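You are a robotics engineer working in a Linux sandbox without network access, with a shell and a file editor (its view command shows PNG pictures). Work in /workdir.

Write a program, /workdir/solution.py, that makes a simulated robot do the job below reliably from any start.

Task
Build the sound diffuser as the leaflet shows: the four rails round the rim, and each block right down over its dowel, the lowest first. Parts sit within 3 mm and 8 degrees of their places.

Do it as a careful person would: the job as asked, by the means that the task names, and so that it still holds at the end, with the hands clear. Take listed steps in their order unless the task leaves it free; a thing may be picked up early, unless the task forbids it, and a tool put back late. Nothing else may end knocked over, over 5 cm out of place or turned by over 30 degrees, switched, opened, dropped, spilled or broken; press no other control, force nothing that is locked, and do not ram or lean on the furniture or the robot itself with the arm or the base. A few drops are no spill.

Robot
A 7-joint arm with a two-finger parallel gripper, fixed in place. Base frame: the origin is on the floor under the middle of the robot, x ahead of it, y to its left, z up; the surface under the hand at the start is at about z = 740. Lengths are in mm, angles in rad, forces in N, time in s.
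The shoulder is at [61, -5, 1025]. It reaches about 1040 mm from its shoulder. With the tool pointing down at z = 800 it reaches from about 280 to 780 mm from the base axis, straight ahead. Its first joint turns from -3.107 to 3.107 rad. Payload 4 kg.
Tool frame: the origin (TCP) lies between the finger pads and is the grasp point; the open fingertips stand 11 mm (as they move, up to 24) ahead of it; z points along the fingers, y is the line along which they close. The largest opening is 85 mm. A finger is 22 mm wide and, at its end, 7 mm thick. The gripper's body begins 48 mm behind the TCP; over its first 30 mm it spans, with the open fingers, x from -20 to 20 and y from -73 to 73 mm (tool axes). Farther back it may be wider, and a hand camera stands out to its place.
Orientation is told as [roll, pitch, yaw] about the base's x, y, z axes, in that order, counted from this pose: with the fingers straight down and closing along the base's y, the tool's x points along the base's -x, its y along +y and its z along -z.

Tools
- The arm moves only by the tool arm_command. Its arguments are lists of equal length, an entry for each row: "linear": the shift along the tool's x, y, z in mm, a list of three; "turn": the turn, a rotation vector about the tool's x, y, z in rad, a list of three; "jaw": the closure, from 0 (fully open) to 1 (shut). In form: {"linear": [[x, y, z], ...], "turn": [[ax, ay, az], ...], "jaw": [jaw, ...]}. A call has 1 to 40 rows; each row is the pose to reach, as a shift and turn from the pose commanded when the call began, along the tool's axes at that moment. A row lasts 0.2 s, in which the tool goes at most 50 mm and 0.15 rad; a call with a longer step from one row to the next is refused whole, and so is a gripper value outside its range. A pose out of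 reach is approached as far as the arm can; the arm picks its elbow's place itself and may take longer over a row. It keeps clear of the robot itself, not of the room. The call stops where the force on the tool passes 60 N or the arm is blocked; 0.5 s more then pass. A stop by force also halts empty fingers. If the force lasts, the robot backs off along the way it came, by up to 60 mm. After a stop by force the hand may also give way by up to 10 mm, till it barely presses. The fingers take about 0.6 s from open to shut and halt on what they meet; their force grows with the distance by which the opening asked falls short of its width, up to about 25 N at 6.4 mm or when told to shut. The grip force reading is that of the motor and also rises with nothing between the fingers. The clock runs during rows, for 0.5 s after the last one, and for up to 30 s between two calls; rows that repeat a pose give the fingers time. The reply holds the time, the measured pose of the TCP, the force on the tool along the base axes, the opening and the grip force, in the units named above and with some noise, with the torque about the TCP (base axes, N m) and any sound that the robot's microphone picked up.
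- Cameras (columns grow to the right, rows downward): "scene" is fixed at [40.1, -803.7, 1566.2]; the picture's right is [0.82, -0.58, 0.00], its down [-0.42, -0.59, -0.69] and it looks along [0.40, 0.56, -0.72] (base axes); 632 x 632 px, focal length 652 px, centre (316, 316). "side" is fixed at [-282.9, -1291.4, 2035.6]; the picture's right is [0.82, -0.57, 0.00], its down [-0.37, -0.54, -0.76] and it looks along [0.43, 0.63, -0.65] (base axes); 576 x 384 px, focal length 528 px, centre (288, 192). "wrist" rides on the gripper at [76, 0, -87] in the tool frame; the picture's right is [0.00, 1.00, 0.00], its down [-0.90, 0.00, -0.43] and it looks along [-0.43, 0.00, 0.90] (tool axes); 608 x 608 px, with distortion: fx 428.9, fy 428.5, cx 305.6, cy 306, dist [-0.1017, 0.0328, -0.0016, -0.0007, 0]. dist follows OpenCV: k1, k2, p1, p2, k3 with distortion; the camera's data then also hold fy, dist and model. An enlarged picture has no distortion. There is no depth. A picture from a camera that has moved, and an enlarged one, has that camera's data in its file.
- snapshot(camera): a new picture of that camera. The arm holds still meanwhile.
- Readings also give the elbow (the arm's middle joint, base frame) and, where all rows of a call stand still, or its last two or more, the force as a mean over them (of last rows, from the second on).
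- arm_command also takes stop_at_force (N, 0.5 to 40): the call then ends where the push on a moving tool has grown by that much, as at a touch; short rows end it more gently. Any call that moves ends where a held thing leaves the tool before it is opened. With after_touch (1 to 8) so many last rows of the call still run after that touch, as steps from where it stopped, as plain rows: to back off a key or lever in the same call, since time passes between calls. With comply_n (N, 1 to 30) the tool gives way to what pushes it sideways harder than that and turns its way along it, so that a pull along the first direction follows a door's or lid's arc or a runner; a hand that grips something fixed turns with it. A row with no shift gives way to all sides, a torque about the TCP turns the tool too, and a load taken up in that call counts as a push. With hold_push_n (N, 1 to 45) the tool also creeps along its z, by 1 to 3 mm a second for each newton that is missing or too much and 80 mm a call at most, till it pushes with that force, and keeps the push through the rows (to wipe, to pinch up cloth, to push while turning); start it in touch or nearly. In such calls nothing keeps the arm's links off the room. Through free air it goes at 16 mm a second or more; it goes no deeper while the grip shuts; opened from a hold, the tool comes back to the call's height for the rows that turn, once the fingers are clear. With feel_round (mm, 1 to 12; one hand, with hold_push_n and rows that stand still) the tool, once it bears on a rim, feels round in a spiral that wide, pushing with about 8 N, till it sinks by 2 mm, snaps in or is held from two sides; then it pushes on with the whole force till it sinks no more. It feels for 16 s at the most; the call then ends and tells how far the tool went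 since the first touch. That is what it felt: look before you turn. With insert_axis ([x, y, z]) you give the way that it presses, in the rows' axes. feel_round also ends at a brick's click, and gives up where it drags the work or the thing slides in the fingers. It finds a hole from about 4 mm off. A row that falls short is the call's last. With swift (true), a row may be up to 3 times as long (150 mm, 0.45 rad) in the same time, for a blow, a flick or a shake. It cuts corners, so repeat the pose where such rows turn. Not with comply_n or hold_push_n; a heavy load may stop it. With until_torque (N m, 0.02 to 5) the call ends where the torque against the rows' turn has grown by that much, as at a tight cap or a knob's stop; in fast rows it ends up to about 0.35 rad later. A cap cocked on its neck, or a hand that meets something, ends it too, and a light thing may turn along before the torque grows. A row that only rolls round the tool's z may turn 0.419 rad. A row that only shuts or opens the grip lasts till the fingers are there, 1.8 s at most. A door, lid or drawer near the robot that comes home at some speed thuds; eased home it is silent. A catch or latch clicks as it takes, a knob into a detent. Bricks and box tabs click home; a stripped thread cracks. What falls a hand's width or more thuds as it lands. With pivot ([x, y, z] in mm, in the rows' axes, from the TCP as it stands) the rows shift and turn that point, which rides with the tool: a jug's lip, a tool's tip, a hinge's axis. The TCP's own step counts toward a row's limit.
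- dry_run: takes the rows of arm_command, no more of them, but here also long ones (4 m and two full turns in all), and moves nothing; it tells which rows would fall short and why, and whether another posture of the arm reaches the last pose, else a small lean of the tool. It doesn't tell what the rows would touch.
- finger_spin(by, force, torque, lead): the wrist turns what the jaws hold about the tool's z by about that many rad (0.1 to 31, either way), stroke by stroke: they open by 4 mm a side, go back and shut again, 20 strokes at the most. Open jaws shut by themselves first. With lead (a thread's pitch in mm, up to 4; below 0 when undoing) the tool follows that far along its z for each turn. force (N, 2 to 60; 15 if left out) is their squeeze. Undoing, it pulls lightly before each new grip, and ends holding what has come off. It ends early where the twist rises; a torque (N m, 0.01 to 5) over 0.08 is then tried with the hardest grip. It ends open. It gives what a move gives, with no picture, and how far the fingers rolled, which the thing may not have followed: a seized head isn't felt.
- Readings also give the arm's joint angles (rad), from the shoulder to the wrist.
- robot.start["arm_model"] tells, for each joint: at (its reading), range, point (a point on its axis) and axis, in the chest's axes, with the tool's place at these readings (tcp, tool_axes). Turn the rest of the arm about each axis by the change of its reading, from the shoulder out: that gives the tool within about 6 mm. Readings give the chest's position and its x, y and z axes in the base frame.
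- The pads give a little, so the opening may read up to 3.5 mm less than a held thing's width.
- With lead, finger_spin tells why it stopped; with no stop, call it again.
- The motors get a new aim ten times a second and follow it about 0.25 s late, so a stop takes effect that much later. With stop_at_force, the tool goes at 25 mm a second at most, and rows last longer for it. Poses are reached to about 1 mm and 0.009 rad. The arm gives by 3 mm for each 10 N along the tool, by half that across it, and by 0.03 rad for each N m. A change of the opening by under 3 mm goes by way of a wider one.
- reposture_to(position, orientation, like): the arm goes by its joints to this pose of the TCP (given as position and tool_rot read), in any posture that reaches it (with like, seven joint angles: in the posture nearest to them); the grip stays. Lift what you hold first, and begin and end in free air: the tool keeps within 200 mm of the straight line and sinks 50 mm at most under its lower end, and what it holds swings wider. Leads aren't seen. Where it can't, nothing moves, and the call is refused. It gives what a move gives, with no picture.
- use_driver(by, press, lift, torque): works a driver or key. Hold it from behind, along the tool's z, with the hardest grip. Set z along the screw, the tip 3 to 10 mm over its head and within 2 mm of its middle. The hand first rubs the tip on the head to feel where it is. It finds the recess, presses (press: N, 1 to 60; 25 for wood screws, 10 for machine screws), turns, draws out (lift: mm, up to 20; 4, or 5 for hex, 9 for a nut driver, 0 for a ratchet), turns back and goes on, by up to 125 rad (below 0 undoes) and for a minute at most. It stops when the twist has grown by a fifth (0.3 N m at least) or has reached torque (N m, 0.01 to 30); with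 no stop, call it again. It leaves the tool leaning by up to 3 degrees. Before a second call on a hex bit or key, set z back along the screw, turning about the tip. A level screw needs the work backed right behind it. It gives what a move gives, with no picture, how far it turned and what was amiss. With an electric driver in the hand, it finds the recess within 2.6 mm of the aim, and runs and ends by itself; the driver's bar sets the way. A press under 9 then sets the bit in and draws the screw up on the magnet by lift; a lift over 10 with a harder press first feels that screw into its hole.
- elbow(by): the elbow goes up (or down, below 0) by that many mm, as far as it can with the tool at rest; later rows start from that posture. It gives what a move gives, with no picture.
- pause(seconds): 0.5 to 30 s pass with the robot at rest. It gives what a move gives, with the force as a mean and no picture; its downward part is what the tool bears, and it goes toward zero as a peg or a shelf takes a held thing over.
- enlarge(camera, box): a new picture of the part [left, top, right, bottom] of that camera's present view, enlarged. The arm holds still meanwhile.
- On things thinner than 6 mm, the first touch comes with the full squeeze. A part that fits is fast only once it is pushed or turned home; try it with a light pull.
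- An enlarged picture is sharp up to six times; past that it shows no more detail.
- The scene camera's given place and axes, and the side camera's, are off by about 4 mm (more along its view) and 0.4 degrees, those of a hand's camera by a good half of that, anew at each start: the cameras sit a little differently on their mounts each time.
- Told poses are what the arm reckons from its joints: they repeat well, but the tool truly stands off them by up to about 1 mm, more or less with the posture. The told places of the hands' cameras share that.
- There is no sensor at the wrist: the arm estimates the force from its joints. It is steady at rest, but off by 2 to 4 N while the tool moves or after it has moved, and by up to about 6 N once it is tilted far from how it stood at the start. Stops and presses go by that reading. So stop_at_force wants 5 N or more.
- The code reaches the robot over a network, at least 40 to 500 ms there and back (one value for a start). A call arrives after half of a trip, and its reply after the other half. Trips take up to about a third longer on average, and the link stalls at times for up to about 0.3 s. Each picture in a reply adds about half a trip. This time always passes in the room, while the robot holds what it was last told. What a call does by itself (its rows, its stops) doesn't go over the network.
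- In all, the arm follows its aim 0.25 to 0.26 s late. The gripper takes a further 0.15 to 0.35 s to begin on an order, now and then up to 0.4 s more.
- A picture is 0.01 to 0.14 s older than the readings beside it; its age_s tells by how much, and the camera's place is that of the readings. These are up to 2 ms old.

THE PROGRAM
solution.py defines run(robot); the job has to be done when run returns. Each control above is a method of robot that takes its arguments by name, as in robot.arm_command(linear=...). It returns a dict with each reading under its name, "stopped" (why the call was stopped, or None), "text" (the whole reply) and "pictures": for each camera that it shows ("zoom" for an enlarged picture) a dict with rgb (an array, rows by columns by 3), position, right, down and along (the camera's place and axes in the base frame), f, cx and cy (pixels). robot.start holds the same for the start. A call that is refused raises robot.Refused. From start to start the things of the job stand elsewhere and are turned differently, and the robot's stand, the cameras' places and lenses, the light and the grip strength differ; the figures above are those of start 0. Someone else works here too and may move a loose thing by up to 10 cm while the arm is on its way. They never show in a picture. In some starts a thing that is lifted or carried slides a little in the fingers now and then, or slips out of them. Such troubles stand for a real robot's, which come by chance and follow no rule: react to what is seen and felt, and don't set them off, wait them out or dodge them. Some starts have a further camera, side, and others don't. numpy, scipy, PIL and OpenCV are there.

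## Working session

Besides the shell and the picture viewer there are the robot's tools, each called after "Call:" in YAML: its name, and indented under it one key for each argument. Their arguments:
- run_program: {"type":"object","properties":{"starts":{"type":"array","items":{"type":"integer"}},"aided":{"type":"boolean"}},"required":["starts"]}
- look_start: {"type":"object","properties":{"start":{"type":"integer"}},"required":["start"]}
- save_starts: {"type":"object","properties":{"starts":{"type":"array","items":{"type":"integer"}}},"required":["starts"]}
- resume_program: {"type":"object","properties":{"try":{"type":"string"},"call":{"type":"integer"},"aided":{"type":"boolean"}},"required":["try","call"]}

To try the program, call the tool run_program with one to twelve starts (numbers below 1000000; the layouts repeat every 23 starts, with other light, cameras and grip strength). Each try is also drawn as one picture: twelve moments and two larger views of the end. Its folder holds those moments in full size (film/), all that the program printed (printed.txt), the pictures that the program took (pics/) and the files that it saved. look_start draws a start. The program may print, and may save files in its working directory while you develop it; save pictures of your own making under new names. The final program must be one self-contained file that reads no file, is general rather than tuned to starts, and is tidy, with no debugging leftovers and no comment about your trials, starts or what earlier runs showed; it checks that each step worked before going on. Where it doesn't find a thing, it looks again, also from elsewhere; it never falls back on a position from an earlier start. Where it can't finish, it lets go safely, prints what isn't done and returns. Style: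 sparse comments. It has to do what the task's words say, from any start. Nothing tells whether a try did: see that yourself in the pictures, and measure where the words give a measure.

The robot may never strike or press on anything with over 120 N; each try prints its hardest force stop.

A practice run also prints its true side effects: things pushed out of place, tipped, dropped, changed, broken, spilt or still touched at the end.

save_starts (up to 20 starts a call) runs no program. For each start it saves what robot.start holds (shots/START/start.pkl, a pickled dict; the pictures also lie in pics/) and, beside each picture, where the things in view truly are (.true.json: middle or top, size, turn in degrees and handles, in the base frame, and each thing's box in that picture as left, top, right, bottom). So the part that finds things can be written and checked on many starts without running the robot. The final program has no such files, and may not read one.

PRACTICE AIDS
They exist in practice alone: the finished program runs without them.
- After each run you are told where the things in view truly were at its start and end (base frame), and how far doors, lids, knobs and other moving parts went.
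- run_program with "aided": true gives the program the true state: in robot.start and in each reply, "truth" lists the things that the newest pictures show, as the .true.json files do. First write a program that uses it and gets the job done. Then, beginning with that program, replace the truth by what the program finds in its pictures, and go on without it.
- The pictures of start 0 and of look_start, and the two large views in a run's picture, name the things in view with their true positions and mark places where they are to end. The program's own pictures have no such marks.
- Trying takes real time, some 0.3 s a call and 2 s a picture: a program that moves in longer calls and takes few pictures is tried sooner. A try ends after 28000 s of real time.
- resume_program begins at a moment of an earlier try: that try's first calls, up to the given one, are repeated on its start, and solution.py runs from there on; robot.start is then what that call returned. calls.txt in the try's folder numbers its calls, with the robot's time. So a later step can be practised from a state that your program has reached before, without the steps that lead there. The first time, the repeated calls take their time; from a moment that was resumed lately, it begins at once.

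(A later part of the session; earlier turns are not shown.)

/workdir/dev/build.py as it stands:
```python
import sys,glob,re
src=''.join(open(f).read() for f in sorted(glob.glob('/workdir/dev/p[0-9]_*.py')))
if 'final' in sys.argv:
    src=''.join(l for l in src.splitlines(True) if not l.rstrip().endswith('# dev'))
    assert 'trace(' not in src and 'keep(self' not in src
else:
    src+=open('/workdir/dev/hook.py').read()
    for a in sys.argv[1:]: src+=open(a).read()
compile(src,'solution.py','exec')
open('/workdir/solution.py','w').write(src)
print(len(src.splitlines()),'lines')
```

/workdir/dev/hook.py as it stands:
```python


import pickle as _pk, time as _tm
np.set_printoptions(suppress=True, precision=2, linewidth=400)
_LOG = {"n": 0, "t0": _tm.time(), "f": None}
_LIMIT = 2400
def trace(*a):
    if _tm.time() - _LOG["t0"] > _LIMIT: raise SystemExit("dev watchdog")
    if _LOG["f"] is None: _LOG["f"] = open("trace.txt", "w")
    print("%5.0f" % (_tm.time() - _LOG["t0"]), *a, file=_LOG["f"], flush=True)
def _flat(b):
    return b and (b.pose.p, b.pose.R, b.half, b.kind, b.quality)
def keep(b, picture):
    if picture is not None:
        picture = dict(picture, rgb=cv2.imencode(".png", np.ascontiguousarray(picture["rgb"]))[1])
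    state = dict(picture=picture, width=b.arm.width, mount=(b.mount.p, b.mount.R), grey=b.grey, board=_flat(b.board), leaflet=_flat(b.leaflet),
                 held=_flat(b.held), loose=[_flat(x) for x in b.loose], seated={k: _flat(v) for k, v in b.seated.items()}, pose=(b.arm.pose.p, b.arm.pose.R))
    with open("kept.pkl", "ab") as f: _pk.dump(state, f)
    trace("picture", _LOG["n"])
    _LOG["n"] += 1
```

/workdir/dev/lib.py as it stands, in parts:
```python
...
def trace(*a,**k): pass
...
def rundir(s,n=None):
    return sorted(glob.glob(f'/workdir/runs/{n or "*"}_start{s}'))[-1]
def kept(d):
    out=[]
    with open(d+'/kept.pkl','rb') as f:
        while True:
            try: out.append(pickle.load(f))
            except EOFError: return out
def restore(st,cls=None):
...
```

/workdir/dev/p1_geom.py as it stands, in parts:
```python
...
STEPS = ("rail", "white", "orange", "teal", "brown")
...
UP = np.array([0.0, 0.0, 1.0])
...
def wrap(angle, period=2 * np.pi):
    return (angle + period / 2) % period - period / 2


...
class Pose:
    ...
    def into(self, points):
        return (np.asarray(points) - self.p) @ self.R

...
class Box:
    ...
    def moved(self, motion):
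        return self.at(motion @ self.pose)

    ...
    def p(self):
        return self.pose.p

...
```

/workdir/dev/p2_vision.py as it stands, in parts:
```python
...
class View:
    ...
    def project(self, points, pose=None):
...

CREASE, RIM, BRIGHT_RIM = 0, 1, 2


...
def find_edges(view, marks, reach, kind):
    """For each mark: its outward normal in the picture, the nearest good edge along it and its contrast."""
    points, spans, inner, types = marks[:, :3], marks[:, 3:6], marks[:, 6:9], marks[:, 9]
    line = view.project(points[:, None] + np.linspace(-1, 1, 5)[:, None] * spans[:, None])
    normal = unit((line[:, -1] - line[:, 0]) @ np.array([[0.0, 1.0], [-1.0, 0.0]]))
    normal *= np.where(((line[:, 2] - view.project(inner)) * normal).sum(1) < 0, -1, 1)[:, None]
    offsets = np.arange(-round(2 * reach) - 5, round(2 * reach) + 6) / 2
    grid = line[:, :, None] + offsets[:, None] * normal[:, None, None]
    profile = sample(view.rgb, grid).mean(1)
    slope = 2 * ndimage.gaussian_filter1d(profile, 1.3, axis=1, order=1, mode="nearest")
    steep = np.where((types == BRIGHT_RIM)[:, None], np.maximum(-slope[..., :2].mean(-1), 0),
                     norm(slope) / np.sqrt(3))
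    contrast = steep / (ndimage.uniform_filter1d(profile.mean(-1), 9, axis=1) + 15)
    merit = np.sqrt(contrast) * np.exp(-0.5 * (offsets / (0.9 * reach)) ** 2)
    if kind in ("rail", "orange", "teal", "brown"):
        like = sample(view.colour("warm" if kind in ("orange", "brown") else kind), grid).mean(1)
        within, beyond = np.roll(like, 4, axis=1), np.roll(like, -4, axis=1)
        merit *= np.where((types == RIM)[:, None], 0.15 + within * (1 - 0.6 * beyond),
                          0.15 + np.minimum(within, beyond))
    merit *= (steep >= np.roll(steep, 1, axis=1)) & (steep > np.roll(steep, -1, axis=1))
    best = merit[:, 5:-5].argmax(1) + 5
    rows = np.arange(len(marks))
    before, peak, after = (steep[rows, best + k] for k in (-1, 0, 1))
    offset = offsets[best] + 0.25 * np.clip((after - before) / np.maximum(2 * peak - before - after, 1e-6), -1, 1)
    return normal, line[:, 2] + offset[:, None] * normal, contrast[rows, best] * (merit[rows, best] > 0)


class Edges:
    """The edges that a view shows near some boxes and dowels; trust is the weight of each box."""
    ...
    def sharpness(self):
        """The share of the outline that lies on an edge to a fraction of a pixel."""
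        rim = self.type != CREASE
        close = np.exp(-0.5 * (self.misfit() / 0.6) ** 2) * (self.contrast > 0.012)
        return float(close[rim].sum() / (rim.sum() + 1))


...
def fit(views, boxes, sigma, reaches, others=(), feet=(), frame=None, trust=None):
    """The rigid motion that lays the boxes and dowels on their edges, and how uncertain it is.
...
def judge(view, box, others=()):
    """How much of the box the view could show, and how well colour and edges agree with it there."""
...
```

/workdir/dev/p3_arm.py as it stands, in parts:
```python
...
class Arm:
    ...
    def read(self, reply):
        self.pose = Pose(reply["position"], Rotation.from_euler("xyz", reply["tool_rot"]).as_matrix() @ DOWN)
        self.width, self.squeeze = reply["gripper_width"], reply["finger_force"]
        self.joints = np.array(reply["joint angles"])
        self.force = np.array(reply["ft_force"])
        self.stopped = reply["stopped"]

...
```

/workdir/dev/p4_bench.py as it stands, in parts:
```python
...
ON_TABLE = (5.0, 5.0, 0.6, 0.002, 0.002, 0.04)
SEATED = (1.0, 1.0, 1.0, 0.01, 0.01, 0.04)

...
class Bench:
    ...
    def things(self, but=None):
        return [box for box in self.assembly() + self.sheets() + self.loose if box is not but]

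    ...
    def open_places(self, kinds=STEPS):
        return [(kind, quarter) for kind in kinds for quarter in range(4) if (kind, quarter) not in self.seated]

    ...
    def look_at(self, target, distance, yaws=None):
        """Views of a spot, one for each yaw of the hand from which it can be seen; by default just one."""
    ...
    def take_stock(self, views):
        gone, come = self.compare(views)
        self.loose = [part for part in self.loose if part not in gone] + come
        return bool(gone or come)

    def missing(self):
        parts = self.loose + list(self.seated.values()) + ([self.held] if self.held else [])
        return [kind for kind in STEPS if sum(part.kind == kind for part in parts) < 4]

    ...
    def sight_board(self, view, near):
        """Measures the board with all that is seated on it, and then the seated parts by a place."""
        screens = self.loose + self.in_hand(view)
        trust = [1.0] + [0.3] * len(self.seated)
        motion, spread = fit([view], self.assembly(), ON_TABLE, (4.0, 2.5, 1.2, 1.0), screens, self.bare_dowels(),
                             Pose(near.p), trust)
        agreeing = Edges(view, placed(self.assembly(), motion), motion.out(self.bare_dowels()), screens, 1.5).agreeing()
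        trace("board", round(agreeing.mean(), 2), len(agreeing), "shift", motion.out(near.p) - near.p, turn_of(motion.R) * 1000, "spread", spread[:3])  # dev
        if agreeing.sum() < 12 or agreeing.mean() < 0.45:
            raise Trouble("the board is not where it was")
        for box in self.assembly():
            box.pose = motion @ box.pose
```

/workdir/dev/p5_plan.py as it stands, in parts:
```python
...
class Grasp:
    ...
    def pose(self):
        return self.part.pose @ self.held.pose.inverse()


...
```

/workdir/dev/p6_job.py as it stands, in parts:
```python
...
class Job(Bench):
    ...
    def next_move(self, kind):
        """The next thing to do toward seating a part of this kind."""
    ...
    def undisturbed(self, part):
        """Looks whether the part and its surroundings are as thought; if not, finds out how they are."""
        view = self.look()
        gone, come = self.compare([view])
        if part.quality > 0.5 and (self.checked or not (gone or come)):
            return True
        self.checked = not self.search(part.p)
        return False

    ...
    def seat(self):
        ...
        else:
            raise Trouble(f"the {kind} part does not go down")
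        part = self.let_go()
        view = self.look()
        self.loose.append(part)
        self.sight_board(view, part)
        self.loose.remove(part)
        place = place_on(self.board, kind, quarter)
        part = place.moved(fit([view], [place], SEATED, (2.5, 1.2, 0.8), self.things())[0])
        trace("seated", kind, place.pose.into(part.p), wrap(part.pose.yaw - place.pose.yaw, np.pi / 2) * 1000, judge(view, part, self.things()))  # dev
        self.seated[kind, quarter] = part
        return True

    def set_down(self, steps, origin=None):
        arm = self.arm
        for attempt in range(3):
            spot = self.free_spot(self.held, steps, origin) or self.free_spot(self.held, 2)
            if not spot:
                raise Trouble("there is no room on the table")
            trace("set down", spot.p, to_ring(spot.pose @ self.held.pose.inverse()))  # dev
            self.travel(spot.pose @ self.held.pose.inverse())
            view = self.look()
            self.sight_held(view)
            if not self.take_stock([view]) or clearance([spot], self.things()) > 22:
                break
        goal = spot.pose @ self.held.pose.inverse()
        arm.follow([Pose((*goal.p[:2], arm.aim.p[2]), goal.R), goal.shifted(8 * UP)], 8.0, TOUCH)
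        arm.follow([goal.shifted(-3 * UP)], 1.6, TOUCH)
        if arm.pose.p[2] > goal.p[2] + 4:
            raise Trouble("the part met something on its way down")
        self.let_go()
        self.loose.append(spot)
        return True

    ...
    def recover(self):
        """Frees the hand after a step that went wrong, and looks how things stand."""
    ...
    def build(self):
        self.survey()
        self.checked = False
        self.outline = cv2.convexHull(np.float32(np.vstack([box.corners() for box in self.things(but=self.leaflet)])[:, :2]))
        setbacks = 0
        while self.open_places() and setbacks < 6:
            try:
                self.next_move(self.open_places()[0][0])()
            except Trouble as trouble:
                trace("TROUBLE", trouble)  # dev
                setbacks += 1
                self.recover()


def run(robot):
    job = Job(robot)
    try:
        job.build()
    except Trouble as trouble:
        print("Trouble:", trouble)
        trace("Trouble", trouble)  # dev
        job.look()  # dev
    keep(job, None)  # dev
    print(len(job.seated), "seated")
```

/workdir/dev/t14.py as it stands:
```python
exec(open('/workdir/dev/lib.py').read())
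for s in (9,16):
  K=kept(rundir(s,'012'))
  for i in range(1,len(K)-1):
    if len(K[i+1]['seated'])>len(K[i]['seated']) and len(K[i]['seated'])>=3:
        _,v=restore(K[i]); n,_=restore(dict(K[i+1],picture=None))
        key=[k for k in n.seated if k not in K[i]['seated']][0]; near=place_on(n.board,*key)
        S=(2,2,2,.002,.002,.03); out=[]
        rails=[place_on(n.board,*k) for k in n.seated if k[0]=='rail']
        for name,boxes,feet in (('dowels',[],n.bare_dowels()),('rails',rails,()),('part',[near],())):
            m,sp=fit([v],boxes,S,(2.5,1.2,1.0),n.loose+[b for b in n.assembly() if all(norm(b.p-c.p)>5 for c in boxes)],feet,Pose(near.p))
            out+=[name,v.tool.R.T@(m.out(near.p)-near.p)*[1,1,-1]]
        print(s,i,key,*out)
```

```bash
cd /workdir; python3 - <<'E'
s=open('dev/p2_vision.py').read()
s=s.replace('''    before, peak, after = (steep[rows, best + k] for k in (-1, 0, 1))
    offset = offsets[best] + 0.25 * np.clip((after - before) / np.maximum(2 * peak - before - after, 1e-6), -1, 1)
''','''    before, peak, after = (steep[rows, best + k] for k in (-1, 0, 1))
    offset = offsets[best] + 0.25 * np.clip((after - before) / np.maximum(2 * peak - before - after, 1e-6), -1, 1)
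    inner, outer = (profile[rows, best + k].mean(-1) + 5 for k in (-4, 4))
    offset -= BLOOM * (inner - outer) / (inner + outer)
''').replace("CREASE, RIM, BRIGHT_RIM = 0, 1, 2","CREASE, RIM, BRIGHT_RIM = 0, 1, 2\nBLOOM = 0.5  # pixels by which white spreads over black")
s=s.replace("points, spans, inner, types = marks[:, :3]","points, spans, inside, types = marks[:, :3]").replace("view.project(inner)) * normal","view.project(inside)) * normal")
open('dev/p2_vision.py','w').write(s)
E
for b in 0.3 0.6; do echo B $b; sed "1a BLOOM=$b" dev/t14.py > /tmp/t.py; python3 /tmp/t.py; done
```

```text
B 0.3
9 38 ('rail', 3) dowels [ 0.12 -0.12  0.12] rails [ 0.41 -0.11  0.27] part [ 0.16 -0.15  0.69]
9 44 ('white', 3) dowels [0.1  0.02 0.06] rails [0.33 0.31 0.17] part [0.6  0.23 0.74]
9 50 ('white', 0) dowels [ 0.12 -0.01  0.41] rails [ 0.34 -0.05  0.33] part [ 0.01 -0.12  0.93]
9 56 ('white', 2) dowels [ 0.08 -0.02  0.24] rails [ 0.25 -0.09  0.54] part [0.33 0.05 0.74]
9 62 ('white', 1) dowels [ 0.01 -0.02  0.29] rails [ 0.12 -0.2   0.72] part [-0.01 -0.06  0.7 ]
16 43 ('rail', 0) dowels [-0.17  0.03 -0.2 ] rails [-0.24  0.06 -0.33] part [-0.1   0.03 -0.79]
16 49 ('white', 3) dowels [ 0.04  0.01 -0.02] rails [-0.25  0.16 -0.2 ] part [-0.16  0.34  0.2 ]
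16 55 ('white', 0) dowels [ 0.02  0.01 -0.05] rails [-0.31 -0.06 -0.35] part [-0.29  0.    0.1 ]
16 61 ('white', 2) dowels [-0.02 -0.02 -0.09] rails [-0.11  0.28 -0.28] part [ 0.3  -0.07  0.05]
16 69 ('white', 1) dowels [ 0.02  0.03 -0.07] rails [-0.22  0.02 -0.3 ] part [-0.32 -0.3   0.04]
B 0.6
9 38 ('rail', 3) dowels [ 0.09 -0.12  0.04] rails [ 0.42 -0.11 -0.21] part [ 0.06 -0.15  0.1 ]
9 44 ('white', 3) dowels [ 0.1   0.02 -0.05] rails [0.35 0.33 0.18] part [0.44 0.24 0.44]
9 50 ('white', 0) dowels [ 0.14 -0.01  0.34] rails [ 0.37 -0.07  0.34] part [-0.18 -0.12  0.58]
9 56 ('white', 2) dowels [ 0.09 -0.02  0.15] rails [ 0.28 -0.04  0.52] part [0.17 0.05 0.42]
9 62 ('white', 1) dowels [ 0.01 -0.03  0.2 ] rails [ 0.15 -0.2   0.75] part [-0.22 -0.05  0.32]
16 43 ('rail', 0) dowels [-0.27  0.04 -0.3 ] rails [-0.26  0.04 -0.89] part [-0.16  0.01 -1.58]
16 49 ('white', 3) dowels [ 0.04  0.01 -0.1 ] rails [-0.2   0.16 -0.17] part [-0.34  0.35 -0.11]
16 55 ('white', 0) dowels [ 0.03  0.02 -0.15] rails [-0.27 -0.04 -0.34] part [-0.51 -0.   -0.3 ]
16 61 ('white', 2) dowels [-0.04 -0.03 -0.19] rails [-0.07  0.25 -0.27] part [ 0.1  -0.05 -0.32]
16 69 ('white', 1) dowels [ 0.02  0.03 -0.2 ] rails [-0.2   0.02 -0.29] part [-0.53 -0.31 -0.34]
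```

```bash
cd /workdir; sed -i 's/^BLOOM = 0.5/BLOOM = 0.3/' dev/p2_vision.py; python3 - <<'E'
s=open('dev/p4_bench.py').read()
s=s.replace("trust = [1.0] + [0.3] * len(self.seated)","trust = [1.0] + [0.2] * len(self.seated)")
s=s.replace("SEATED = (1.0, 1.0, 1.0, 0.01, 0.01, 0.04)","SEATED = (0.7, 0.7, 0.0, 0.0, 0.0, 0.04)\nASKEW = (2.0, 2.0, 3.0, 0.03, 0.03, 0.06)")
open('dev/p4_bench.py','w').write(s)
s=open('dev/p6_job.py').read()
old=s[s.index("        part = place.moved(fit([view], [place], SEATED"):s.index("    def set_down(")]
new='''        free = place.moved(fit([view], [place], ASKEW, (2.5, 1.2, 0.8), self.things())[0])  # dev
        part = place.moved(fit([view], [place], SEATED, (2.5, 1.2, 0.8), self.things())[0])
        trace("seated", kind, place.pose.into(part.p), round(wrap(part.pose.yaw - place.pose.yaw, np.pi / 2) * 1000), "free", place.pose.into(free.p), np.array(judge(view, part, self.things())), round(Edges(view, [part], (), self.things(), 1.0).sharpness(), 2))  # dev
        self.seated[kind, quarter] = part
        return True

'''
s=s.replace(old,new)
old=s[s.index("        setbacks = 0"):s.index("def run(")]
new='''        setbacks = 0
        for _ in range(40):
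            if not self.open_places() or setbacks > 4:
                break
            try:
                self.next_move(self.open_places()[0][0])()
            except Trouble as trouble:
                trace("TROUBLE", trouble)  # dev
                setbacks += 1
                self.recover()
        self.look_at(self.board.p + 50 * UP, 280, (0.7, 2.2, 4.1, 5.6))


'''
s=s.replace(old,new)
s=s.replace('''        if part.quality > 0.5 and (self.checked or not (gone or come)):
            return True
''','''        trace("part", round(part.quality, 2))  # dev
        if part.quality > (0.25 if self.checked else 0.5) and (self.checked or not (gone or come)):
            return True
''')
open('dev/p6_job.py','w').write(s)
E
cat > dev/t15.py <<'E'
exec(open('/workdir/dev/lib.py').read())
# survey regression: rebuild the stock from the kept survey views
for s,run in ((9,'012'),(16,'012'),(12,'008'),(36,'008')):
    K=kept(rundir(s,run)); f=[k for k in K if len(k['loose'])>=19][0]
    V=[restore(dict(k,mount=f['mount']))[1] for k in K[:15] if k['picture'] is not None]
    b,_=restore(dict(f,loose=[],picture=None)); t=time.time(); b.take_stock(V[:9]); n1=len(b.loose); b.take_stock(V)
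    print(s,n1,len(b.loose),b.missing(),round(time.time()-t),{k:np.array([p.quality for p in b.loose if p.kind==k]) for k in STEPS})
E
timeout 500 python3 dev/t15.py; python3 dev/build.py
```

```text
9 20 20 [] 14 {'rail': array([0.83, 0.82, 0.78, 0.74]), 'white': array([0.87, 0.79, 0.82, 0.82]), 'orange': array([0.91, 0.88, 0.91, 0.89]), 'teal': array([0.89, 0.87, 0.84, 0.82]), 'brown': array([0.78, 0.71, 0.7 , 0.7 ])}
16 20 20 [] 13 {'rail': array([0.87, 0.86, 0.85, 0.7 ]), 'white': array([0.73, 0.76, 0.56, 0.75]), 'orange': array([0.85, 0.88, 0.9 , 0.8 ]), 'teal': array([0.86, 0.69, 0.68, 0.78]), 'brown': array([0.7 , 0.77, 0.77, 0.8 ])}
12 20 20 [] 15 {'rail': array([0.92, 0.89, 0.7 , 0.87]), 'white': array([0.8 , 0.79, 0.79, 0.79]), 'orange': array([0.93, 0.82, 0.9 , 0.9 ]), 'teal': array([0.83, 0.86, 0.77, 0.77]), 'brown': array([0.81, 0.75, 0.7 , 0.72])}
36 20 20 [] 16 {'rail': array([0.87, 0.71, 0.7 , 0.88]), 'white': array([0.8 , 0.89, 0.88, 0.88]), 'orange': array([0.93, 0.9 , 0.89, 0.91]), 'teal': array([0.88, 0.9 , 0.91, 0.86]), 'brown': array([0.84, 0.83, 0.79, 0.78])}
1672 lines
```

Call:
run_program:
  starts: [39,0]

```text
start 39: the program crashed; ended at 1417 s after 655 calls; force stops 0; side effects: none; picture: runs/013_start39/film.png
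truly, at the start (base frame, mm): dowel board middle [651.0, -77.0, 755.0], turned -105.0 degrees; frame rail middle [552.0, -605.0, 751.0], turned -158.0 degrees; frame rail middle [439.0, -475.0, 751.0], turned 159.0 degrees; frame rail middle [609.0, 304.0, 751.0], turned -3.0 degrees; frame rail middle [607.0, 377.0, 751.0], turned 0.0 degrees; white block middle [429.0, -170.0, 752.0], turned -75.0 degrees; white block middle [404.0, -256.0, 752.0], turned -81.0 degrees; white block middle [398.0, -29.0, 752.0], turned -138.0 degrees; white block middle [483.0, -363.0, 752.0], turned -110.0 degrees; orange block middle [597.0, 220.0, 765.0], turned -94.0 degrees; orange block middle [637.0, -258.0, 765.0], turned -86.0 degrees; orange block middle [614.0, 134.0, 765.0], turned -97.0 degrees; orange block middle [517.0, 253.0, 765.0], turned 15.0 degrees; teal block middle [579.0, -319.0, 777.0], turned -75.0 degrees; teal block middle [543.0, 105.0, 777.0], turned -93.0 degrees; teal block middle [640.0, -413.0, 777.0], turned 163.0 degrees
truly, at the end (base frame, mm): dowel board middle [651.0, -77.0, 755.0], turned -105.0 degrees; frame rail middle [553.0, -63.0, 771.0], turned -104.0 degrees; frame rail middle [748.0, -92.0, 771.0], turned -105.0 degrees; frame rail middle [636.0, -175.0, 771.0], turned -14.0 degrees; frame rail middle [666.0, 20.0, 771.0], turned -15.0 degrees; white block middle [660.0, -44.0, 772.0], turned 77.0 degrees; white block middle [642.0, -111.0, 772.0], turned -105.0 degrees; white block middle [685.0, -86.0, 772.0], turned -104.0 degrees; white block middle [617.0, -69.0, 772.0], turned 166.0 degrees; orange block middle [626.0, -34.0, 785.0], turned -14.0 degrees; orange block middle [609.0, -102.0, 785.0], turned -105.0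 degrees; orange block middle [676.0, -120.0, 785.0], turned 166.0 degrees; orange block middle [694.0, -52.0, 785.0], turned 163.0 degrees; teal block middle [601.0, 8.0, 797.0], turned -104.0 degrees; teal block middle [701.0, -162.0, 797.0], turned -105.0 degrees; teal block middle [566.0, -127.0, 797.0], turned 75.0 degrees
dev watchdog

start 0: the program ran to its end; ended at 1132 s after 553 calls; force stops 0; side effects: none; picture: runs/013_start0/film.png
truly, at the start (base frame, mm): dowel board middle [477.0, -146.0, 755.0], turned 96.0 degrees; frame rail middle [535.0, -617.0, 751.0], turned 9.0 degrees; frame rail middle [473.0, -506.0, 751.0], turned -4.0 degrees; frame rail middle [543.0, 257.0, 751.0], turned 1.0 degrees; frame rail middle [604.0, 344.0, 751.0], turned 6.0 degrees; white block middle [531.0, -315.0, 752.0], turned -71.0 degrees; white block middle [430.0, -382.0, 752.0], turned -106.0 degrees; white block middle [451.0, 40.0, 752.0], turned 52.0 degrees; white block middle [364.0, -392.0, 752.0], turned -101.0 degrees; orange block middle [392.0, 81.0, 765.0], turned -98.0 degrees; orange block middle [629.0, -171.0, 765.0], turned -83.0 degrees; orange block middle [540.0, 155.0, 765.0], turned -83.0 degrees; orange block middle [465.0, 120.0, 765.0], turned -157.0 degrees; teal block middle [677.0, -337.0, 777.0], turned -46.0 degrees; teal block middle [522.0, 50.0, 777.0], turned 138.0 degrees; teal block middle [640.0, -454.0, 777.0], turned -93.0 degrees
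truly, at the end (base frame, mm): dowel board middle [477.0, -146.0, 755.0], turned 96.0 degrees; frame rail middle [457.0, -50.0, 771.0], turned 6.0 degrees; frame rail middle [381.0, -166.0, 771.0], turned 96.0 degrees; frame rail middle [574.0, -126.0, 771.0], turned 96.0 degrees; frame rail middle [497.0, -243.0, 771.0], turned 6.0 degrees; white block middle [442.0, -150.0, 772.0], turned -174.0 degrees; white block middle [474.0, -112.0, 772.0], turned 6.0 degrees; white block middle [512.0, -143.0, 772.0], turned 96.0 degrees; white block middle [481.0, -181.0, 772.0], turned -174.0 degrees; orange block middle [515.0, -177.0, 785.0], turned -174.0 degrees; orange block middle [438.0, -115.0, 785.0], turned 8.0 degrees; orange block middle [446.0, -184.0, 785.0], turned -85.0 degrees; orange block middle [509.0, -107.0, 785.0], turned 6.0 degrees; teal block middle [415.0, -223.0, 797.0], turned -84.0 degrees; teal block middle [554.0, -209.0, 797.0], turned 96.0 degrees; teal block middle [400.0, -84.0, 797.0], turned 96.0 degrees
20 seated
```

```bash
cd /workdir; for s in 0 39; do echo == $s; grep "seated\|TROUBLE\|stock\|pull\|set down\|reached" runs/013_start$s/trace.txt | cut -c1-150; done
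```

```text
== 0
   63 stock: gone [] come [('brown', array([ 730., -438.,  790.]), 0.87), ('brown', array([652., 103., 790.]), 0.86), ('brown', array([599.,  29., 790
  174 reached rail (0, 0, 0) [-0.04  0.17 -0.12] by tool [ 0.39  0.04 -0.64]
  181 seated rail [ 0.02  0.18 -0.  ] 1 free [ 0.05  0.21 -1.  ] [0.8  0.98] 0.92
  242 reached rail (0, 0, 0) [0.39 0.2  8.14] by tool [-0.14 -0.3   8.48]
  261 reached rail (0, 0, 0) [0.51 0.23 7.77] by tool [-0.5  -0.51  8.45]
  278 reached rail (0.8, 0, 0) [-0.58 -0.33  7.47] by tool [-0.31  0.03  7.38]
  293 reached rail (-0.8, 0, 0) [-0.36 -0.18 -0.5 ] by tool [ 0.09  0.21 -0.18]
  300 seated rail [ 0.22 -0.07  0.  ] 2 free [ 0.3  -0.1  -1.43] [0.8  0.96] 0.81
  365 reached rail (0, 0, 0) [-0.26 -0.5  -0.93] by tool [ 0.57 -0.1  -0.76]
  376 seated rail [ 0.01 -0.24 -0.  ] 0 free [ 0.04 -0.25  0.11] [0.8  0.97] 0.96
  403 set down [594.59 323.78 751.  ] [618.74   0.55 772.47   2.35  -0.44  -0.43]
  507 reached rail (0, 0, 0) [ 0.36  0.29 -0.07] by tool [0.41 0.32 0.36]
  514 seated rail [ 0.28  0.2  -0.  ] 3 free [ 0.34  0.26 -0.06] [0.8  0.99] 0.95
  566 reached white (0, 0, 0) [ 0.06 -0.17  0.34] by tool [ 0.11 -0.12  0.38]
  573 seated white [-0.33  0.03  0.  ] 0 free [-0.32  0.04  0.05] [1.  0.8] 0.93
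  635 reached white (0, 0, 0) [-0.36  0.11  0.01] by tool [0.2  0.11 0.13]
  642 seated white [-0.37  0.11 -0.  ] 8 free [-0.22  0.11  0.3 ] [1.   0.96] 0.93
  704 reached white (0, 0, 0) [-0.62  0.05  9.  ] by tool [ 0.25 -0.46  8.88]
  721 reached white (0, 0, 0) [-0.16  0.1   0.26] by tool [-0.18 -0.14  0.12]
  728 seated white [-0.31  0.03 -0.  ] -8 free [-0.54  0.02 -0.38] [1.   0.98] 0.95
  791 reached white (0, 0, 0) [ 0.27 -0.01  0.45] by tool [-0.04  0.05  0.19]
  801 seated white [ 0.07 -0.19  0.  ] -5 free [ 0.11 -0.2   0.08] [1.   0.98] 0.96
  844 reached orange (0, 0, 0) [-0.05  0.24  0.35] by tool [ 0.44 -0.05  0.68]
  850 seated orange [-0.38  0.13 -0.  ] 3 free [-0.37  0.12  0.03] [1.   0.96] 0.91
  897 reached orange (0, 0, 0) [ 0.4  -0.   -0.01] by tool [ 0.28 -0.13 -0.01]
  905 seated orange [ 0.22 -0.09 -0.  ] 0 free [ 0.21 -0.12 -0.07] [1.  0.9] 0.92
  956 reached orange (0, 0, 0) [-0.27 -0.1  -0.02] by tool [0.34 0.07 0.22]
  963 seated orange [-0.14 -0.23 -0.  ] -3 free [-0.15 -0.12  0.21] [1.   0.96] 0.9
 1003 reached orange (0, 0, 0) [-0.48 -0.25  0.33] by tool [ 0.38 -0.71 -0.05]
 1008 seated orange [-0.39 -0.22 -0.  ] 2 free [-0.47 -0.19 -0.18] [1.   0.98] 0.87
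 1054 reached teal (0, 0, 0) [ 0.47 -0.18  0.65] by tool [ 0.2  -0.31  0.66]
 1064 seated teal [-0.39  0.01 -0.  ] -8 free [0.38 0.08 1.06] [0.86 0.95] 0.77
 1109 reached teal (0, 0, 0) [-0.15 -0.27  0.49] by tool [-0.12  0.12  0.85]
 1118 seated teal [-0.01 -0.71 -0.  ] 5 free [-0.05 -0.22  0.46] [0.85 0.98] 0.88
 1166 reached teal (0, 0, 0) [-0.12  0.12  0.38] by tool [-0.02 -0.29  0.48]
 1178 seated teal [-0.13 -0.16 -0.  ] -4 free [-0.06  0.35  0.32] [0.88 0.94] 0.92
 1235 reached teal (0, 0, 0) [-1.27 -0.28  1.74] by tool [ 0.57 -0.29 -0.14]
 1246 seated teal [ 0.06 -0.37 -0.  ] 4 free [ 0.07 -0.34 -0.68] [0.91 0.97] 0.88
 1304 reached brown (0, 0, 0) [ 0.4  -0.03  0.44] by tool [ 0.61 -0.26  0.65]
 1314 seated brown [ 0.36 -0.66 -0.  ] 14 free [ 0.59 -0.55  0.43] [0.87 0.93] 0.86
 1371 reached brown (0, 0, 0) [-0.11  0.39  1.03] by tool [0.57 0.02 0.91]
 1381 seated brown [-0.98  0.44 -0.  ] 4 free [-0.1   0.42  0.74] [0.87 0.97] 0.74
 1443 reached brown (0, 0, 0) [-0.28  0.12 24.92] by tool [-0.24 -0.21 24.92]
 1475 reached brown (0, 0, 0) [ 1.12  0.09 12.63] by tool [-0.07  0.66  0.13]
 1514 reached brown (0.8, 0, 0) [ 0.91 -0.47  8.35] by tool [0.46 1.04 8.8 ]
 1538 reached brown (-0.8, 0, 0) [-1.77 -0.19 25.21] by tool [ 0.63 -1.47 25.43]
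 1557 reached brown (0, 0.8, 0) [ 1.74 -1.06 49.5 ] by tool [ 0.77  1.76 49.75]
 1581 reached brown (0, -0.8, 0) [-0.65  0.67 24.65] by tool [-0.47 -0.84 24.32]
 1586 TROUBLE the brown part does not go down
 1588 set down [ 381.97 -408.34  790.  ] [519.09  -0.91 839.99   0.78   0.03  -0.02]
 1693 reached brown (0, 0, 0) [-0.07  0.14  0.27] by tool [-0.33  0.18  0.28]
 1703 seated brown [2.7  0.2  0.01] 0 free [ 2.8   0.15 -0.41] [0.87 0.98] 0.94
 1724 set down [ 413.74 -381.14  790.  ] [524.88  -0.81 838.58   0.78  -0.35   0.36]
 1807 reached brown (0, 0, 0) [-0.16  0.2  -0.3 ] by tool [ 0.18 -0.08  0.01]
 1816 seated brown [-0.02 -0.15  0.  ] 6 free [-0.02 -0.18  0.03] [1.   0.94] 0.9
== 39
   64 stock: gone [] come [('brown', array([684., 115., 790.]), 0.82), ('brown', array([659., 205., 790.]), 0.77), ('brown', array([ 708., -361.,  790
  134 stock: gone [('rail', array([ 440., -475.,  751.]), 0.0)] come []
  164 stock: gone [('rail', array([ 440., -475.,  751.]), 0.0)] come [('rail', array([ 362., -536.,  751.]), 0.97)]
  225 reached rail (0, 0, 0) [-0.19  0.35  7.69] by tool [0.07 0.36 7.99]
  240 reached rail (0, 0, 0) [ 0.02  0.12 -0.13] by tool [0.23 0.44 0.12]
  248 seated rail [-0.05  0.23 -0.  ] 0 free [-0.02  0.19 -0.36] [0.93 0.99] 0.93
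  302 reached rail (0, 0, 0) [-0.47 -0.07 -0.17] by tool [0.48 0.27 0.1 ]
  309 seated rail [-0.11 -0.07 -0.  ] 2 free [-0.12 -0.09 -0.17] [0.93 0.99] 0.94
  370 reached rail (0, 0, 0) [-0.09 -0.01  0.16] by tool [0.36 0.18 0.26]
  380 seated rail [ 0.09 -0.07 -0.  ] -1 free [ 0.05 -0.03  0.57] [0.93 0.99] 0.91
  381 pull [ 552.89 -604.79  751.  ] [ 542.47 -576.66  751.  ] [808.69  -0.9  760.05   2.86  -0.09  -0.33] [779.54  -0.89 760.05   2.78  -0.12  -0.32]
  490 reached rail (0, 0, 0) [ 0.03 -0.21  0.48] by tool [0.1  0.37 0.45]
  499 seated rail [ 0.08 -0.31 -0.  ] 1 free [ 0.04 -0.29  0.66] [0.8  0.99] 0.95
  563 reached white (0, 0, 0) [ 0.48 -0.33  0.72] by tool [0.15 0.05 0.69]
  570 seated white [ 0.01 -0.28  0.  ] 5 free [ 0.33 -0.34  0.63] [1.   0.98] 0.86
  637 reached white (0, 0, 0) [ 0.29 -0.01  0.19] by tool [-0.02  0.39  0.11]
  646 seated white [-0.   -0.11 -0.  ] 4 free [ 0.23 -0.12  0.46] [1.   0.98] 0.91
  710 reached white (0, 0, 0) [-0.07  0.18  0.64] by tool [0.13 0.06 1.02]
  717 seated white [-0.3  -0.08 -0.  ] 8 free [-0.01 -0.09  0.6 ] [1.   0.98] 0.87
  772 reached white (0, 0, 0) [-0.49  0.65  0.22] by tool [-0.1  -0.42  0.2 ]
  782 seated white [-0.27  0.18  0.  ] 7 free [-0.26  0.38  0.34] [1.   0.98] 0.95
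  832 reached orange (0, 0, 0) [ 0.04 -0.52  8.66] by tool [-0.18 -0.03  8.82]
  845 reached orange (0, 0, 0) [ 0.06 -0.11 -0.22] by tool [ 0.15 -0.08  0.23]
  851 seated orange [ 0.34 -0.23 -0.  ] 3 free [ 0.3  -0.12  0.22] [1.   0.92] 0.91
  896 reached orange (0, 0, 0) [0.25 0.19 0.4 ] by tool [0.18 0.34 0.59]
  902 seated orange [ 0.02  0.07 -0.  ] 4 free [ 0.39 -0.15  0.64] [1.   0.92] 0.86
  955 reached orange (0, 0, 0) [-0.52 -0.23 -0.44] by tool [ 0.23 -0.14 -0.03]
  964 seated orange [-0.25 -0.19  0.  ] 1 free [-0.07 -0.24  0.27] [1.   0.94] 0.93
 1008 reached orange (0, 0, 0) [-0.17  0.12 -0.34] by tool [-0.13  0.01 -0.2 ]
 1015 seated orange [-0.22 -0.17 -0.  ] 2 free [-0.29  0.06  0.4 ] [1.   0.94] 0.9
 1060 reached teal (0, 0, 0) [-0.28  0.39  0.49] by tool [-0.02  0.26  0.39]
 1068 seated teal [-0.13 -0.49 -0.  ] 7 free [-0.18 -0.11  0.85] [0.85 0.92] 0.82
 1115 reached teal (0, 0, 0) [ 0.14 -0.69  0.79] by tool [-0.44  0.27  0.88]
 1124 seated teal [-0.96 -0.1  -0.01] -9 free [-0.04 -0.14  0.99] [0.85 0.98] 0.7
 1180 reached teal (0, 0, 0) [-0.28 -0.36 10.77] by tool [-0.19 -0.31 10.93]
 1206 reached teal (0, 0, 0) [ 0.55 -0.19 10.75] by tool [ 0.11  0.57 10.29]
 1234 reached teal (0.8, 0, 0) [ 0.74 -0.69 11.47] by tool [ 0.79  0.78 11.07]
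 1260 reached teal (-0.8, 0, 0) [-0.98 -0.86 10.88] by tool [ 0.62 -0.55 11.05]
 1289 reached teal (0, 0.8, 0) [-0.33 -1.01 10.5 ] by tool [ 0.74 -0.5  10.37]
 1315 reached teal (0, -0.8, 0) [ 0.43  0.34 10.66] by tool [-0.3   0.39 10.44]
 1321 TROUBLE the teal part does not go down
 1323 set down [493.57 287.09 777.5 ] [519.77   0.58 815.08   0.78   0.01  -0.01]
 1406 reached teal (0, 0, 0) [ 0.29 -0.3  -0.  ] by tool [0.24 0.87 0.01]
 1418 seated teal [ 1.86  1.03 -0.  ] 4 free [3.01 1.22 1.59] [0.85 0.93] 0.61
 1474 reached teal (0, 0, 0) [-0.53  0.1   0.45] by tool [0.35 0.1  0.46]
 1484 seated teal [-0.54 -0.57 -0.01] -3 free [-0.48 -0.26  0.03] [0.87 0.93] 0.87
 1537 reached brown (0, 0, 0) [ 0.68 -0.19 -0.3 ] by tool [ 0.26  0.38 -0.27]
 1546 seated brown [ 2.3   0.55 -0.01] -1 free [4.18 0.5  1.79] [0.87 0.86] 0.45
 1606 reached brown (0, 0, 0) [ 1.31 -0.72  9.72] by tool [0.74 0.86 9.47]
 1642 reached brown (0, 0, 0) [-0.01  0.22 26.49] by tool [-0.3   0.26 26.34]
 1665 reached brown (0.8, 0, 0) [ 1.33  0.09 26.99] by tool [ 0.01  1.11 26.63]
 1690 reached brown (-0.8, 0, 0) [-0.16 -0.28 26.59] by tool [ 0.2  -0.26 26.51]
 1709 reached brown (0, 0.8, 0) [ 0.94 -1.57 50.71] by tool [ 0.85  1.82 50.16]
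 1730 reached brown (0, -0.8, 0) [ 1.12  0.39 26.14] by tool [-0.33  1.36 26.04]
 1739 TROUBLE the brown part does not go down
 1741 set down [514.91 251.91 790.  ] [520.44   0.51 838.96   0.78  -0.     0.01]
 1823 reached brown (0, 0, 0) [ 1.22 -0.34  9.67] by tool [0.42 0.92 9.33]
 1851 reached brown (0, 0, 0) [ 1.05 -0.86 26.56] by tool [ 0.93  0.52 26.16]
 1878 reached brown (0.8, 0, 0) [ 1.25 -0.6  26.59] by tool [ 0.31  1.2  26.35]
 1907 reached brown (-0.8, 0, 0) [ 0.39 -0.35 26.43] by tool [ 0.1   0.28 26.34]
 1936 reached brown (0, 0.8, 0) [ 0.74 -1.01 26.76] by tool [ 1.12  0.34 26.4 ]
 1965 reached brown (0, -0.8, 0) [ 1.03  0.87 26.41] by tool [-0.58  1.34 26.12]
 1969 TROUBLE the brown part does not go down
 1971 set down [533.57 214.78 790.  ] [520.55   0.43 839.78   0.78   0.01   0.  ]
 2078 reached brown (0, 0, 0) [ 0.88 -0.37 10.09] by tool [0.17 0.79 9.83]
 2108 reached brown (0, 0, 0) [ 0.73 -1.41 26.7 ] by tool [ 1.27  0.38 26.44]
 2136 reached brown (0.8, 0, 0) [ 0.87 -0.12 26.26] by tool [ 0.34  1.38 26.  ]
 2162 reached brown (-0.8, 0, 0) [-0.05  0.21 26.4 ] by tool [-0.46 -0.03 26.18]
 2191 reached brown (0, 0.8, 0) [ 1.14 -1.6  26.61] by tool [ 1.2   0.45 26.52]
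 2220 reached brown (0, -0.8, 0) [ 0.15  0.63 26.44] by tool [-0.98  0.7  26.22]
 2226 TROUBLE the brown part does not go down
 2228 set down [533.63 214.66 790.  ] [520.71   0.43 839.92   0.78   0.01   0.01]
 2316 reached brown (0, 0, 0) [1.82 0.49 1.17] by tool [-0.17  1.53  0.54]
 2328 seated brown [ 1.84 -0.45 -0.01] 10 free [ 3.74 -0.12  2.35] [0.87 0.72] 0.54
 2388 reached brown (0, 0, 0) [-0.22  0.06  0.93] by tool [0.22 0.04 0.96]
```

View /workdir/runs/013_start0/film.png

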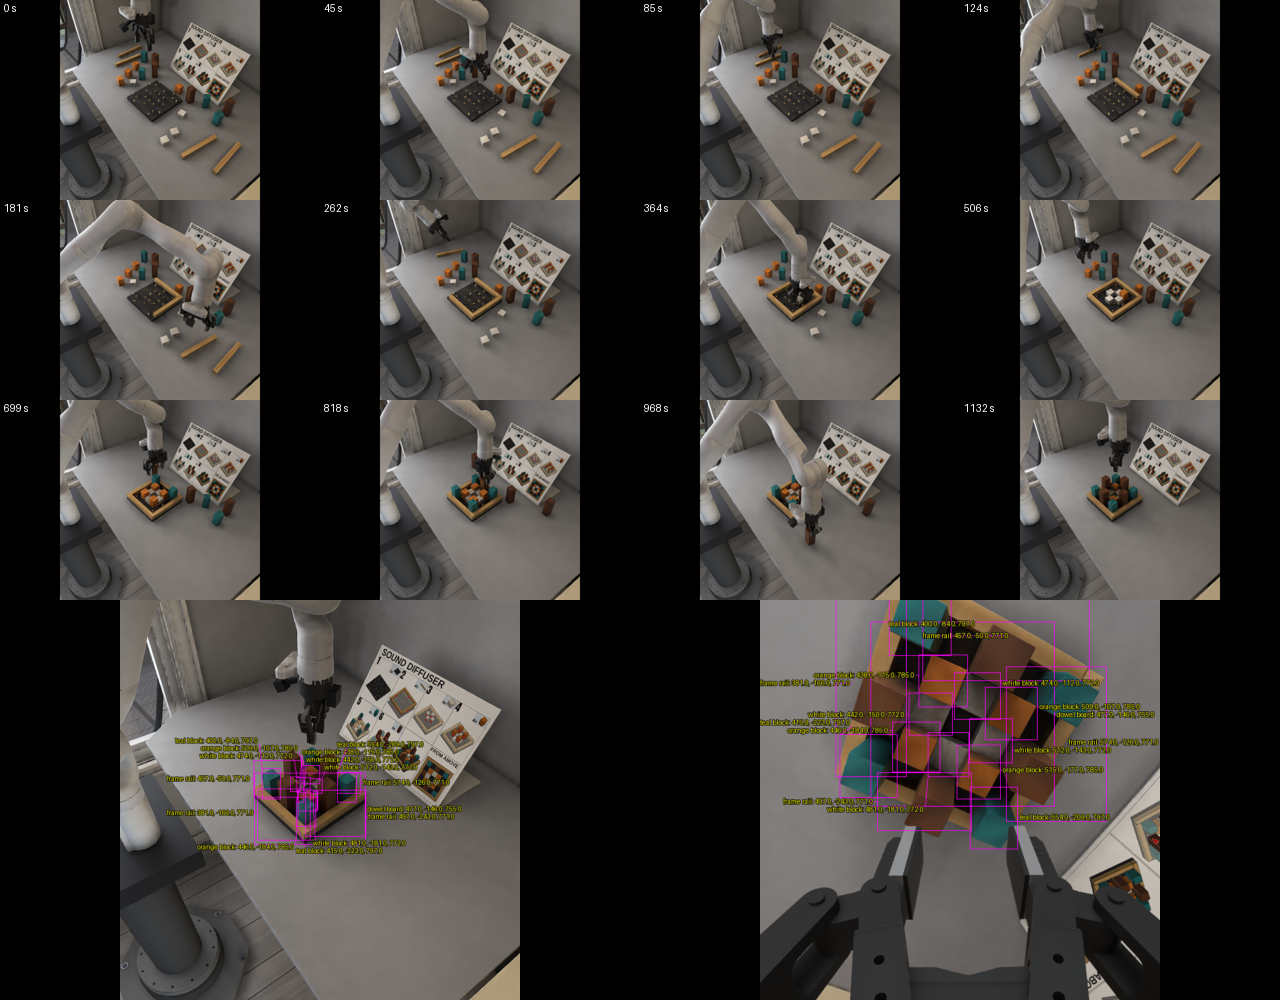

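```bash
cd /workdir; awk '$1>=1126 && $1<=1240' runs/013_start39/trace.txt | cut -c1-215 | grep -v "^[a-z]" | sed 's/stopped in row//; s/the force on the tool changed by as much as was asked.*//' ; echo; awk '$1>=1370 && $1<=1420' runs/013_start39/trace.txt | cut -c1-215 | grep -v "^[a-z]" | grep -v move
```

```text
 1126   move 726.1 1 [ 700.76 -162.54  876.74] miss [ 0.44 -0.26 -1.74] [ 2.08  0.26 -0.82] F [0.6 1.4 0.7] 85.0 0.0 [-0.2  1.   0.3  0.8 -0.2  1.4 -1.5] {} 
 1128   move 728.4 8 [ 579.47 -319.1   876.51] miss [-0.17 -0.6  -0.61] [3.87 1.03 6.6 ] F [-0.1 -0.7  1.6] 85.0 0.1 [-0.5  0.9  0.2  1.1 -0.1  1.2 -0.7] {} 
 1129 picture 114
 1129 part 0.95
 1131   move 730.5 3 [ 579.37 -319.45  876.16] miss [ 0.43  0.25 -0.46] [3.16 0.84 5.4 ] F [-1.2 -0.3  0.8] 49.9 0.2 [-0.5  0.9  0.2  1.1 -0.1  1.2 -0.7] {} 
 1132   move 732.5 5 [ 579.36 -318.98  848.09] miss [ 0.14  0.08 -0.79] [3.34 2.97 0.72] F [-0.9 -0.3  2. ] 49.9 0.1 [-0.5  0.9  0.2  1.1 -0.1  1.1 -0.7] {'stop_at_force': 7.0} 
 1134 picture 115
 1134 part 0.98
 1137   move 735.8 10 [ 579.55 -318.75  815.34] miss [-0.15 -0.35 -0.14] [ 3.34  2.97 -0.61] F [-0.5 -1.3  1.3] 49.9 0.1 [-0.5  0.9  0.1  1.2 -0.1  1.1 -0.7] {'stop_at_force': 7.0} 
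 1139   move 737.6 3 [ 579.5  -318.86  815.29] miss [-0.2  -0.24  0.11] [ 2.78  2.48 -0.51] F [-0.9 -0.7  2.2] 33.9 39.1 [-0.5  0.9  0.1  1.2 -0.1  1.1 -0.7] {} 
 1142   move 740.1 5 [ 579.44 -318.93  840.33] miss [ 0.16 -0.27 -0.93] [ 2.33  2.07 -0.42] F [ 0.6 -0.2  1. ] 33.9 38.8 [-0.5  0.9  0.2  1.1 -0.1  1.1 -0.7] {} 
 1142 seat teal 0 [541.02   0.02 836.2    4.44   0.01  -0.  ]
 1145   move 741.9 5 [ 579.49 -319.01  929.38] miss [-0.29 -0.29 -0.28] [ 1.95  1.73 -0.35] F [-0.5 -1.4 -1.6] 33.9 39.4 [-0.5  0.8  0.2  1.  -0.1  1.3 -0.7] {} 
 1154   move 747.5 24 [600.96   8.42 929.47] miss [-0.36  0.28 -0.77] [-3.32  0.54 -0.66] F [ 0.8 -2.7  0.4] 33.9 38.6 [-0.3  0.7 -0.5  1.3  0.3  1.2  1.1] {} 
 1155 picture 116
 1155 held teal 0.92 0.92 shift [-0.26 -0.04 -0.19] [1.7  4.06 0.24]
 1155 board 0.93 377 shift [-0.4  -0.55 -0.4 ] [-4.14  0.73  0.73] spread [0.11 0.11 0.26]
 1160   move 751.0 6 [600.97   9.6  893.61] miss [ 0.03 -0.4   0.29] [-2.38 -4.84 -1.62] F [-0.4  0.  -0.4] 33.9 38.9 [-0.2  0.7 -0.5  1.4  0.3  1.1  1. ] {'stop_at_force': 7.0} 
 1161 picture 117
 1161 held teal 0.91 0.91 shift [-0.01  0.01  0.06] [-1.43  1.4   0.08]
 1162 board 0.53 359 shift [-0.72 -3.08 -0.3 ] [-0.31 -0.24 -2.42] spread [0.19 0.13 0.29]
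 1162 way [[0.3, 1.2, 53.0], [0.3, 1.2, 48.5], [1.1, -1.5, 25.0], [1.1, -1.5, 20.5], [0.0, 0.0, 15.0], [-0.0, -0.0, -2.5]]
 1177   move 760.1 39 [599.99   5.41 832.87] miss [-0.19 -0.31 13.43] [ 0.18 -1.49  0.71] F [0.5 1.2 1.5] 33.9 39.7 [-0.2  0.8 -0.4  1.4  0.4  1.   1. ] {'stop_at_force': 18.0}  39: the force on the to
 1179 picture 118
 1180 held teal 0.6 0.74 shift [ 0.29 -0.03  0.04] [ 2.97 21.45  1.68]
 1180 reached teal (0, 0, 0) [-0.28 -0.36 10.77] by tool [-0.19 -0.31 10.93]
 1186   move 763.2 8 [599.8    5.1  893.53] miss [ 0.3   0.2  -0.53] [0. 0. 0.] F [ 0.2  0.6 -0.7] 33.9 38.7 [-0.2  0.7 -0.5  1.4  0.3  1.1  1.1] {} 
 1187   move 764.3 2 [600.29   6.57 893.37] miss [ 0.21 -0.37 -0.47] [ 0.18 -1.49  0.71] F [-0.5 -0.1 -0.6] 33.9 38.9 [-0.2  0.7 -0.5  1.4  0.3  1.1  1. ] {'stop_at_force': 7.0} 
 1189 picture 119
 1189 held teal 0.87 0.87 shift [-0.57 -0.    0.31] [ -2.72 -11.19  -0.65]
 1189 board 0.54 363 shift [-0.16  0.34  0.2 ] [-0.95 -0.75  0.92] spread [0.12 0.1  0.23]
 1189 way [[0.3, 1.2, 53.0], [0.3, 1.2, 48.5], [1.1, -1.5, 25.0], [1.1, -1.5, 20.5], [0.0, 0.0, 15.0], [-0.0, -0.0, -2.5]]
 1204   move 773.2 38 [599.99   6.43 833.41] miss [ 0.11  0.57 12.79] [ 1.02  5.73 -1.29] F [ 1.7 -0.7  1.7] 33.9 38.9 [-0.2  0.8 -0.4  1.4  0.4  1.   1. ] {'stop_at_force': 18.0}  38: the force on the
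 1206 picture 120
 1206 held teal 0.81 0.81 shift [ 0.21  0.02 -0.29] [ 1.64 -6.36 -0.23]
 1206 reached teal (0, 0, 0) [ 0.55 -0.19 10.75] by tool [ 0.11  0.57 10.29]
 1211   move 775.9 8 [600.1    7.   893.45] miss [-0.6  -0.9  -0.35] [-0.5  -1.94  0.03] F [ 0.9 -2.  -1.6] 33.9 38.9 [-0.2  0.7 -0.5  1.4  0.3  1.1  1. ] {} 
 1212   move 777.0 2 [600.29   7.59 893.92] miss [-0.19 -0.29 -0.02] [-5.12 -1.98 -1.16] F [ 0.9 -0.6 -0.7] 33.9 38.7 [-0.2  0.7 -0.4  1.4  0.3  1.1  1. ] {'stop_at_force': 7.0} 
 1214 picture 121
 1214 held teal 0.91 0.91 shift [ 0.01 -0.01  0.02] [-1.23 -2.35 -0.48]
 1214 board 0.51 365 shift [ 0.67 -0.68 -0.53] [ 0.14  0.1  -0.74] spread [0.19 0.13 0.31]
 1214 way [[0.3, 1.2, 53.0], [0.3, 1.2, 48.5], [1.1, -1.5, 25.0], [1.1, -1.5, 20.5], [0.0, 0.0, 15.0], [-0.0, -0.0, -2.5]]
 1232   move 786.0 39 [600.71   6.   832.63] miss [ 0.59  0.   13.57] [0.26 2.09 0.22] F [0.6 0.3 1.5] 33.9 39.0 [-0.2  0.8 -0.4  1.4  0.4  1.   1. ] {'stop_at_force': 18.0}  39: the force on the tool 
 1234 picture 122
 1234 held teal 0.77 0.77 shift [ 0.08  0.   -0.17] [ 2.01 -1.65  0.1 ]
 1234 reached teal (0.8, 0, 0) [ 0.74 -0.69 11.47] by tool [ 0.79  0.78 11.07]

 1372 seat teal 0 [539.49   0.01 835.87   4.45   0.    -0.  ]
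 1377   elbow [ 0.49  0.6  -0.15  1.42  0.09  1.13  0.72]
 1384 picture 132
 1384 held teal 0.92 0.92 shift [0.04 0.06 0.67] [-4.19 -1.89 -1.36]
 1384 board 0.89 403 shift [ 0.94  3.4  -0.12] [-0.75  0.83  1.44] spread [0.11 0.11 0.27]
 1390 picture 133
 1390 held teal 0.91 0.91 shift [ 0.03  0.02 -0.03] [-1.27 -0.01  0.18]
 1390 board 0.94 364 shift [ 0.18 -0.31 -0.2 ] [-1.32  1.38  0.46] spread [0.12 0.08 0.2 ]
 1390 way [[0.3, 1.2, 53.0], [0.3, 1.2, 48.5], [1.2, -1.5, 25.0], [1.2, -1.5, 20.5], [0.0, 0.0, 15.0], [-0.0, -0.0, -2.5]]
 1405 picture 134
 1406 held teal 0.47 0.47 shift [ 0.06  0.01 -0.09] [1.01 0.   0.17]
 1406 reached teal (0, 0, 0) [ 0.29 -0.3  -0.  ] by tool [0.24 0.87 0.01]
 1418 picture 135
 1418 board 0.5 393 shift [ 0.77 -3.16 -1.72] [  3.26  -0.9  -10.56] spread [0.2  0.14 0.24]
 1418 seated teal [ 1.86  1.03 -0.  ] 4 free [3.01 1.22 1.59] [0.85 0.93] 0.61
 1418 take teal [ 640.11 -412.84  777.5 ] ring [710.39  -0.62 815.24   3.47   0.04  -0.11] held [-2.81  0.   37.67] open 50.0 0.6
```

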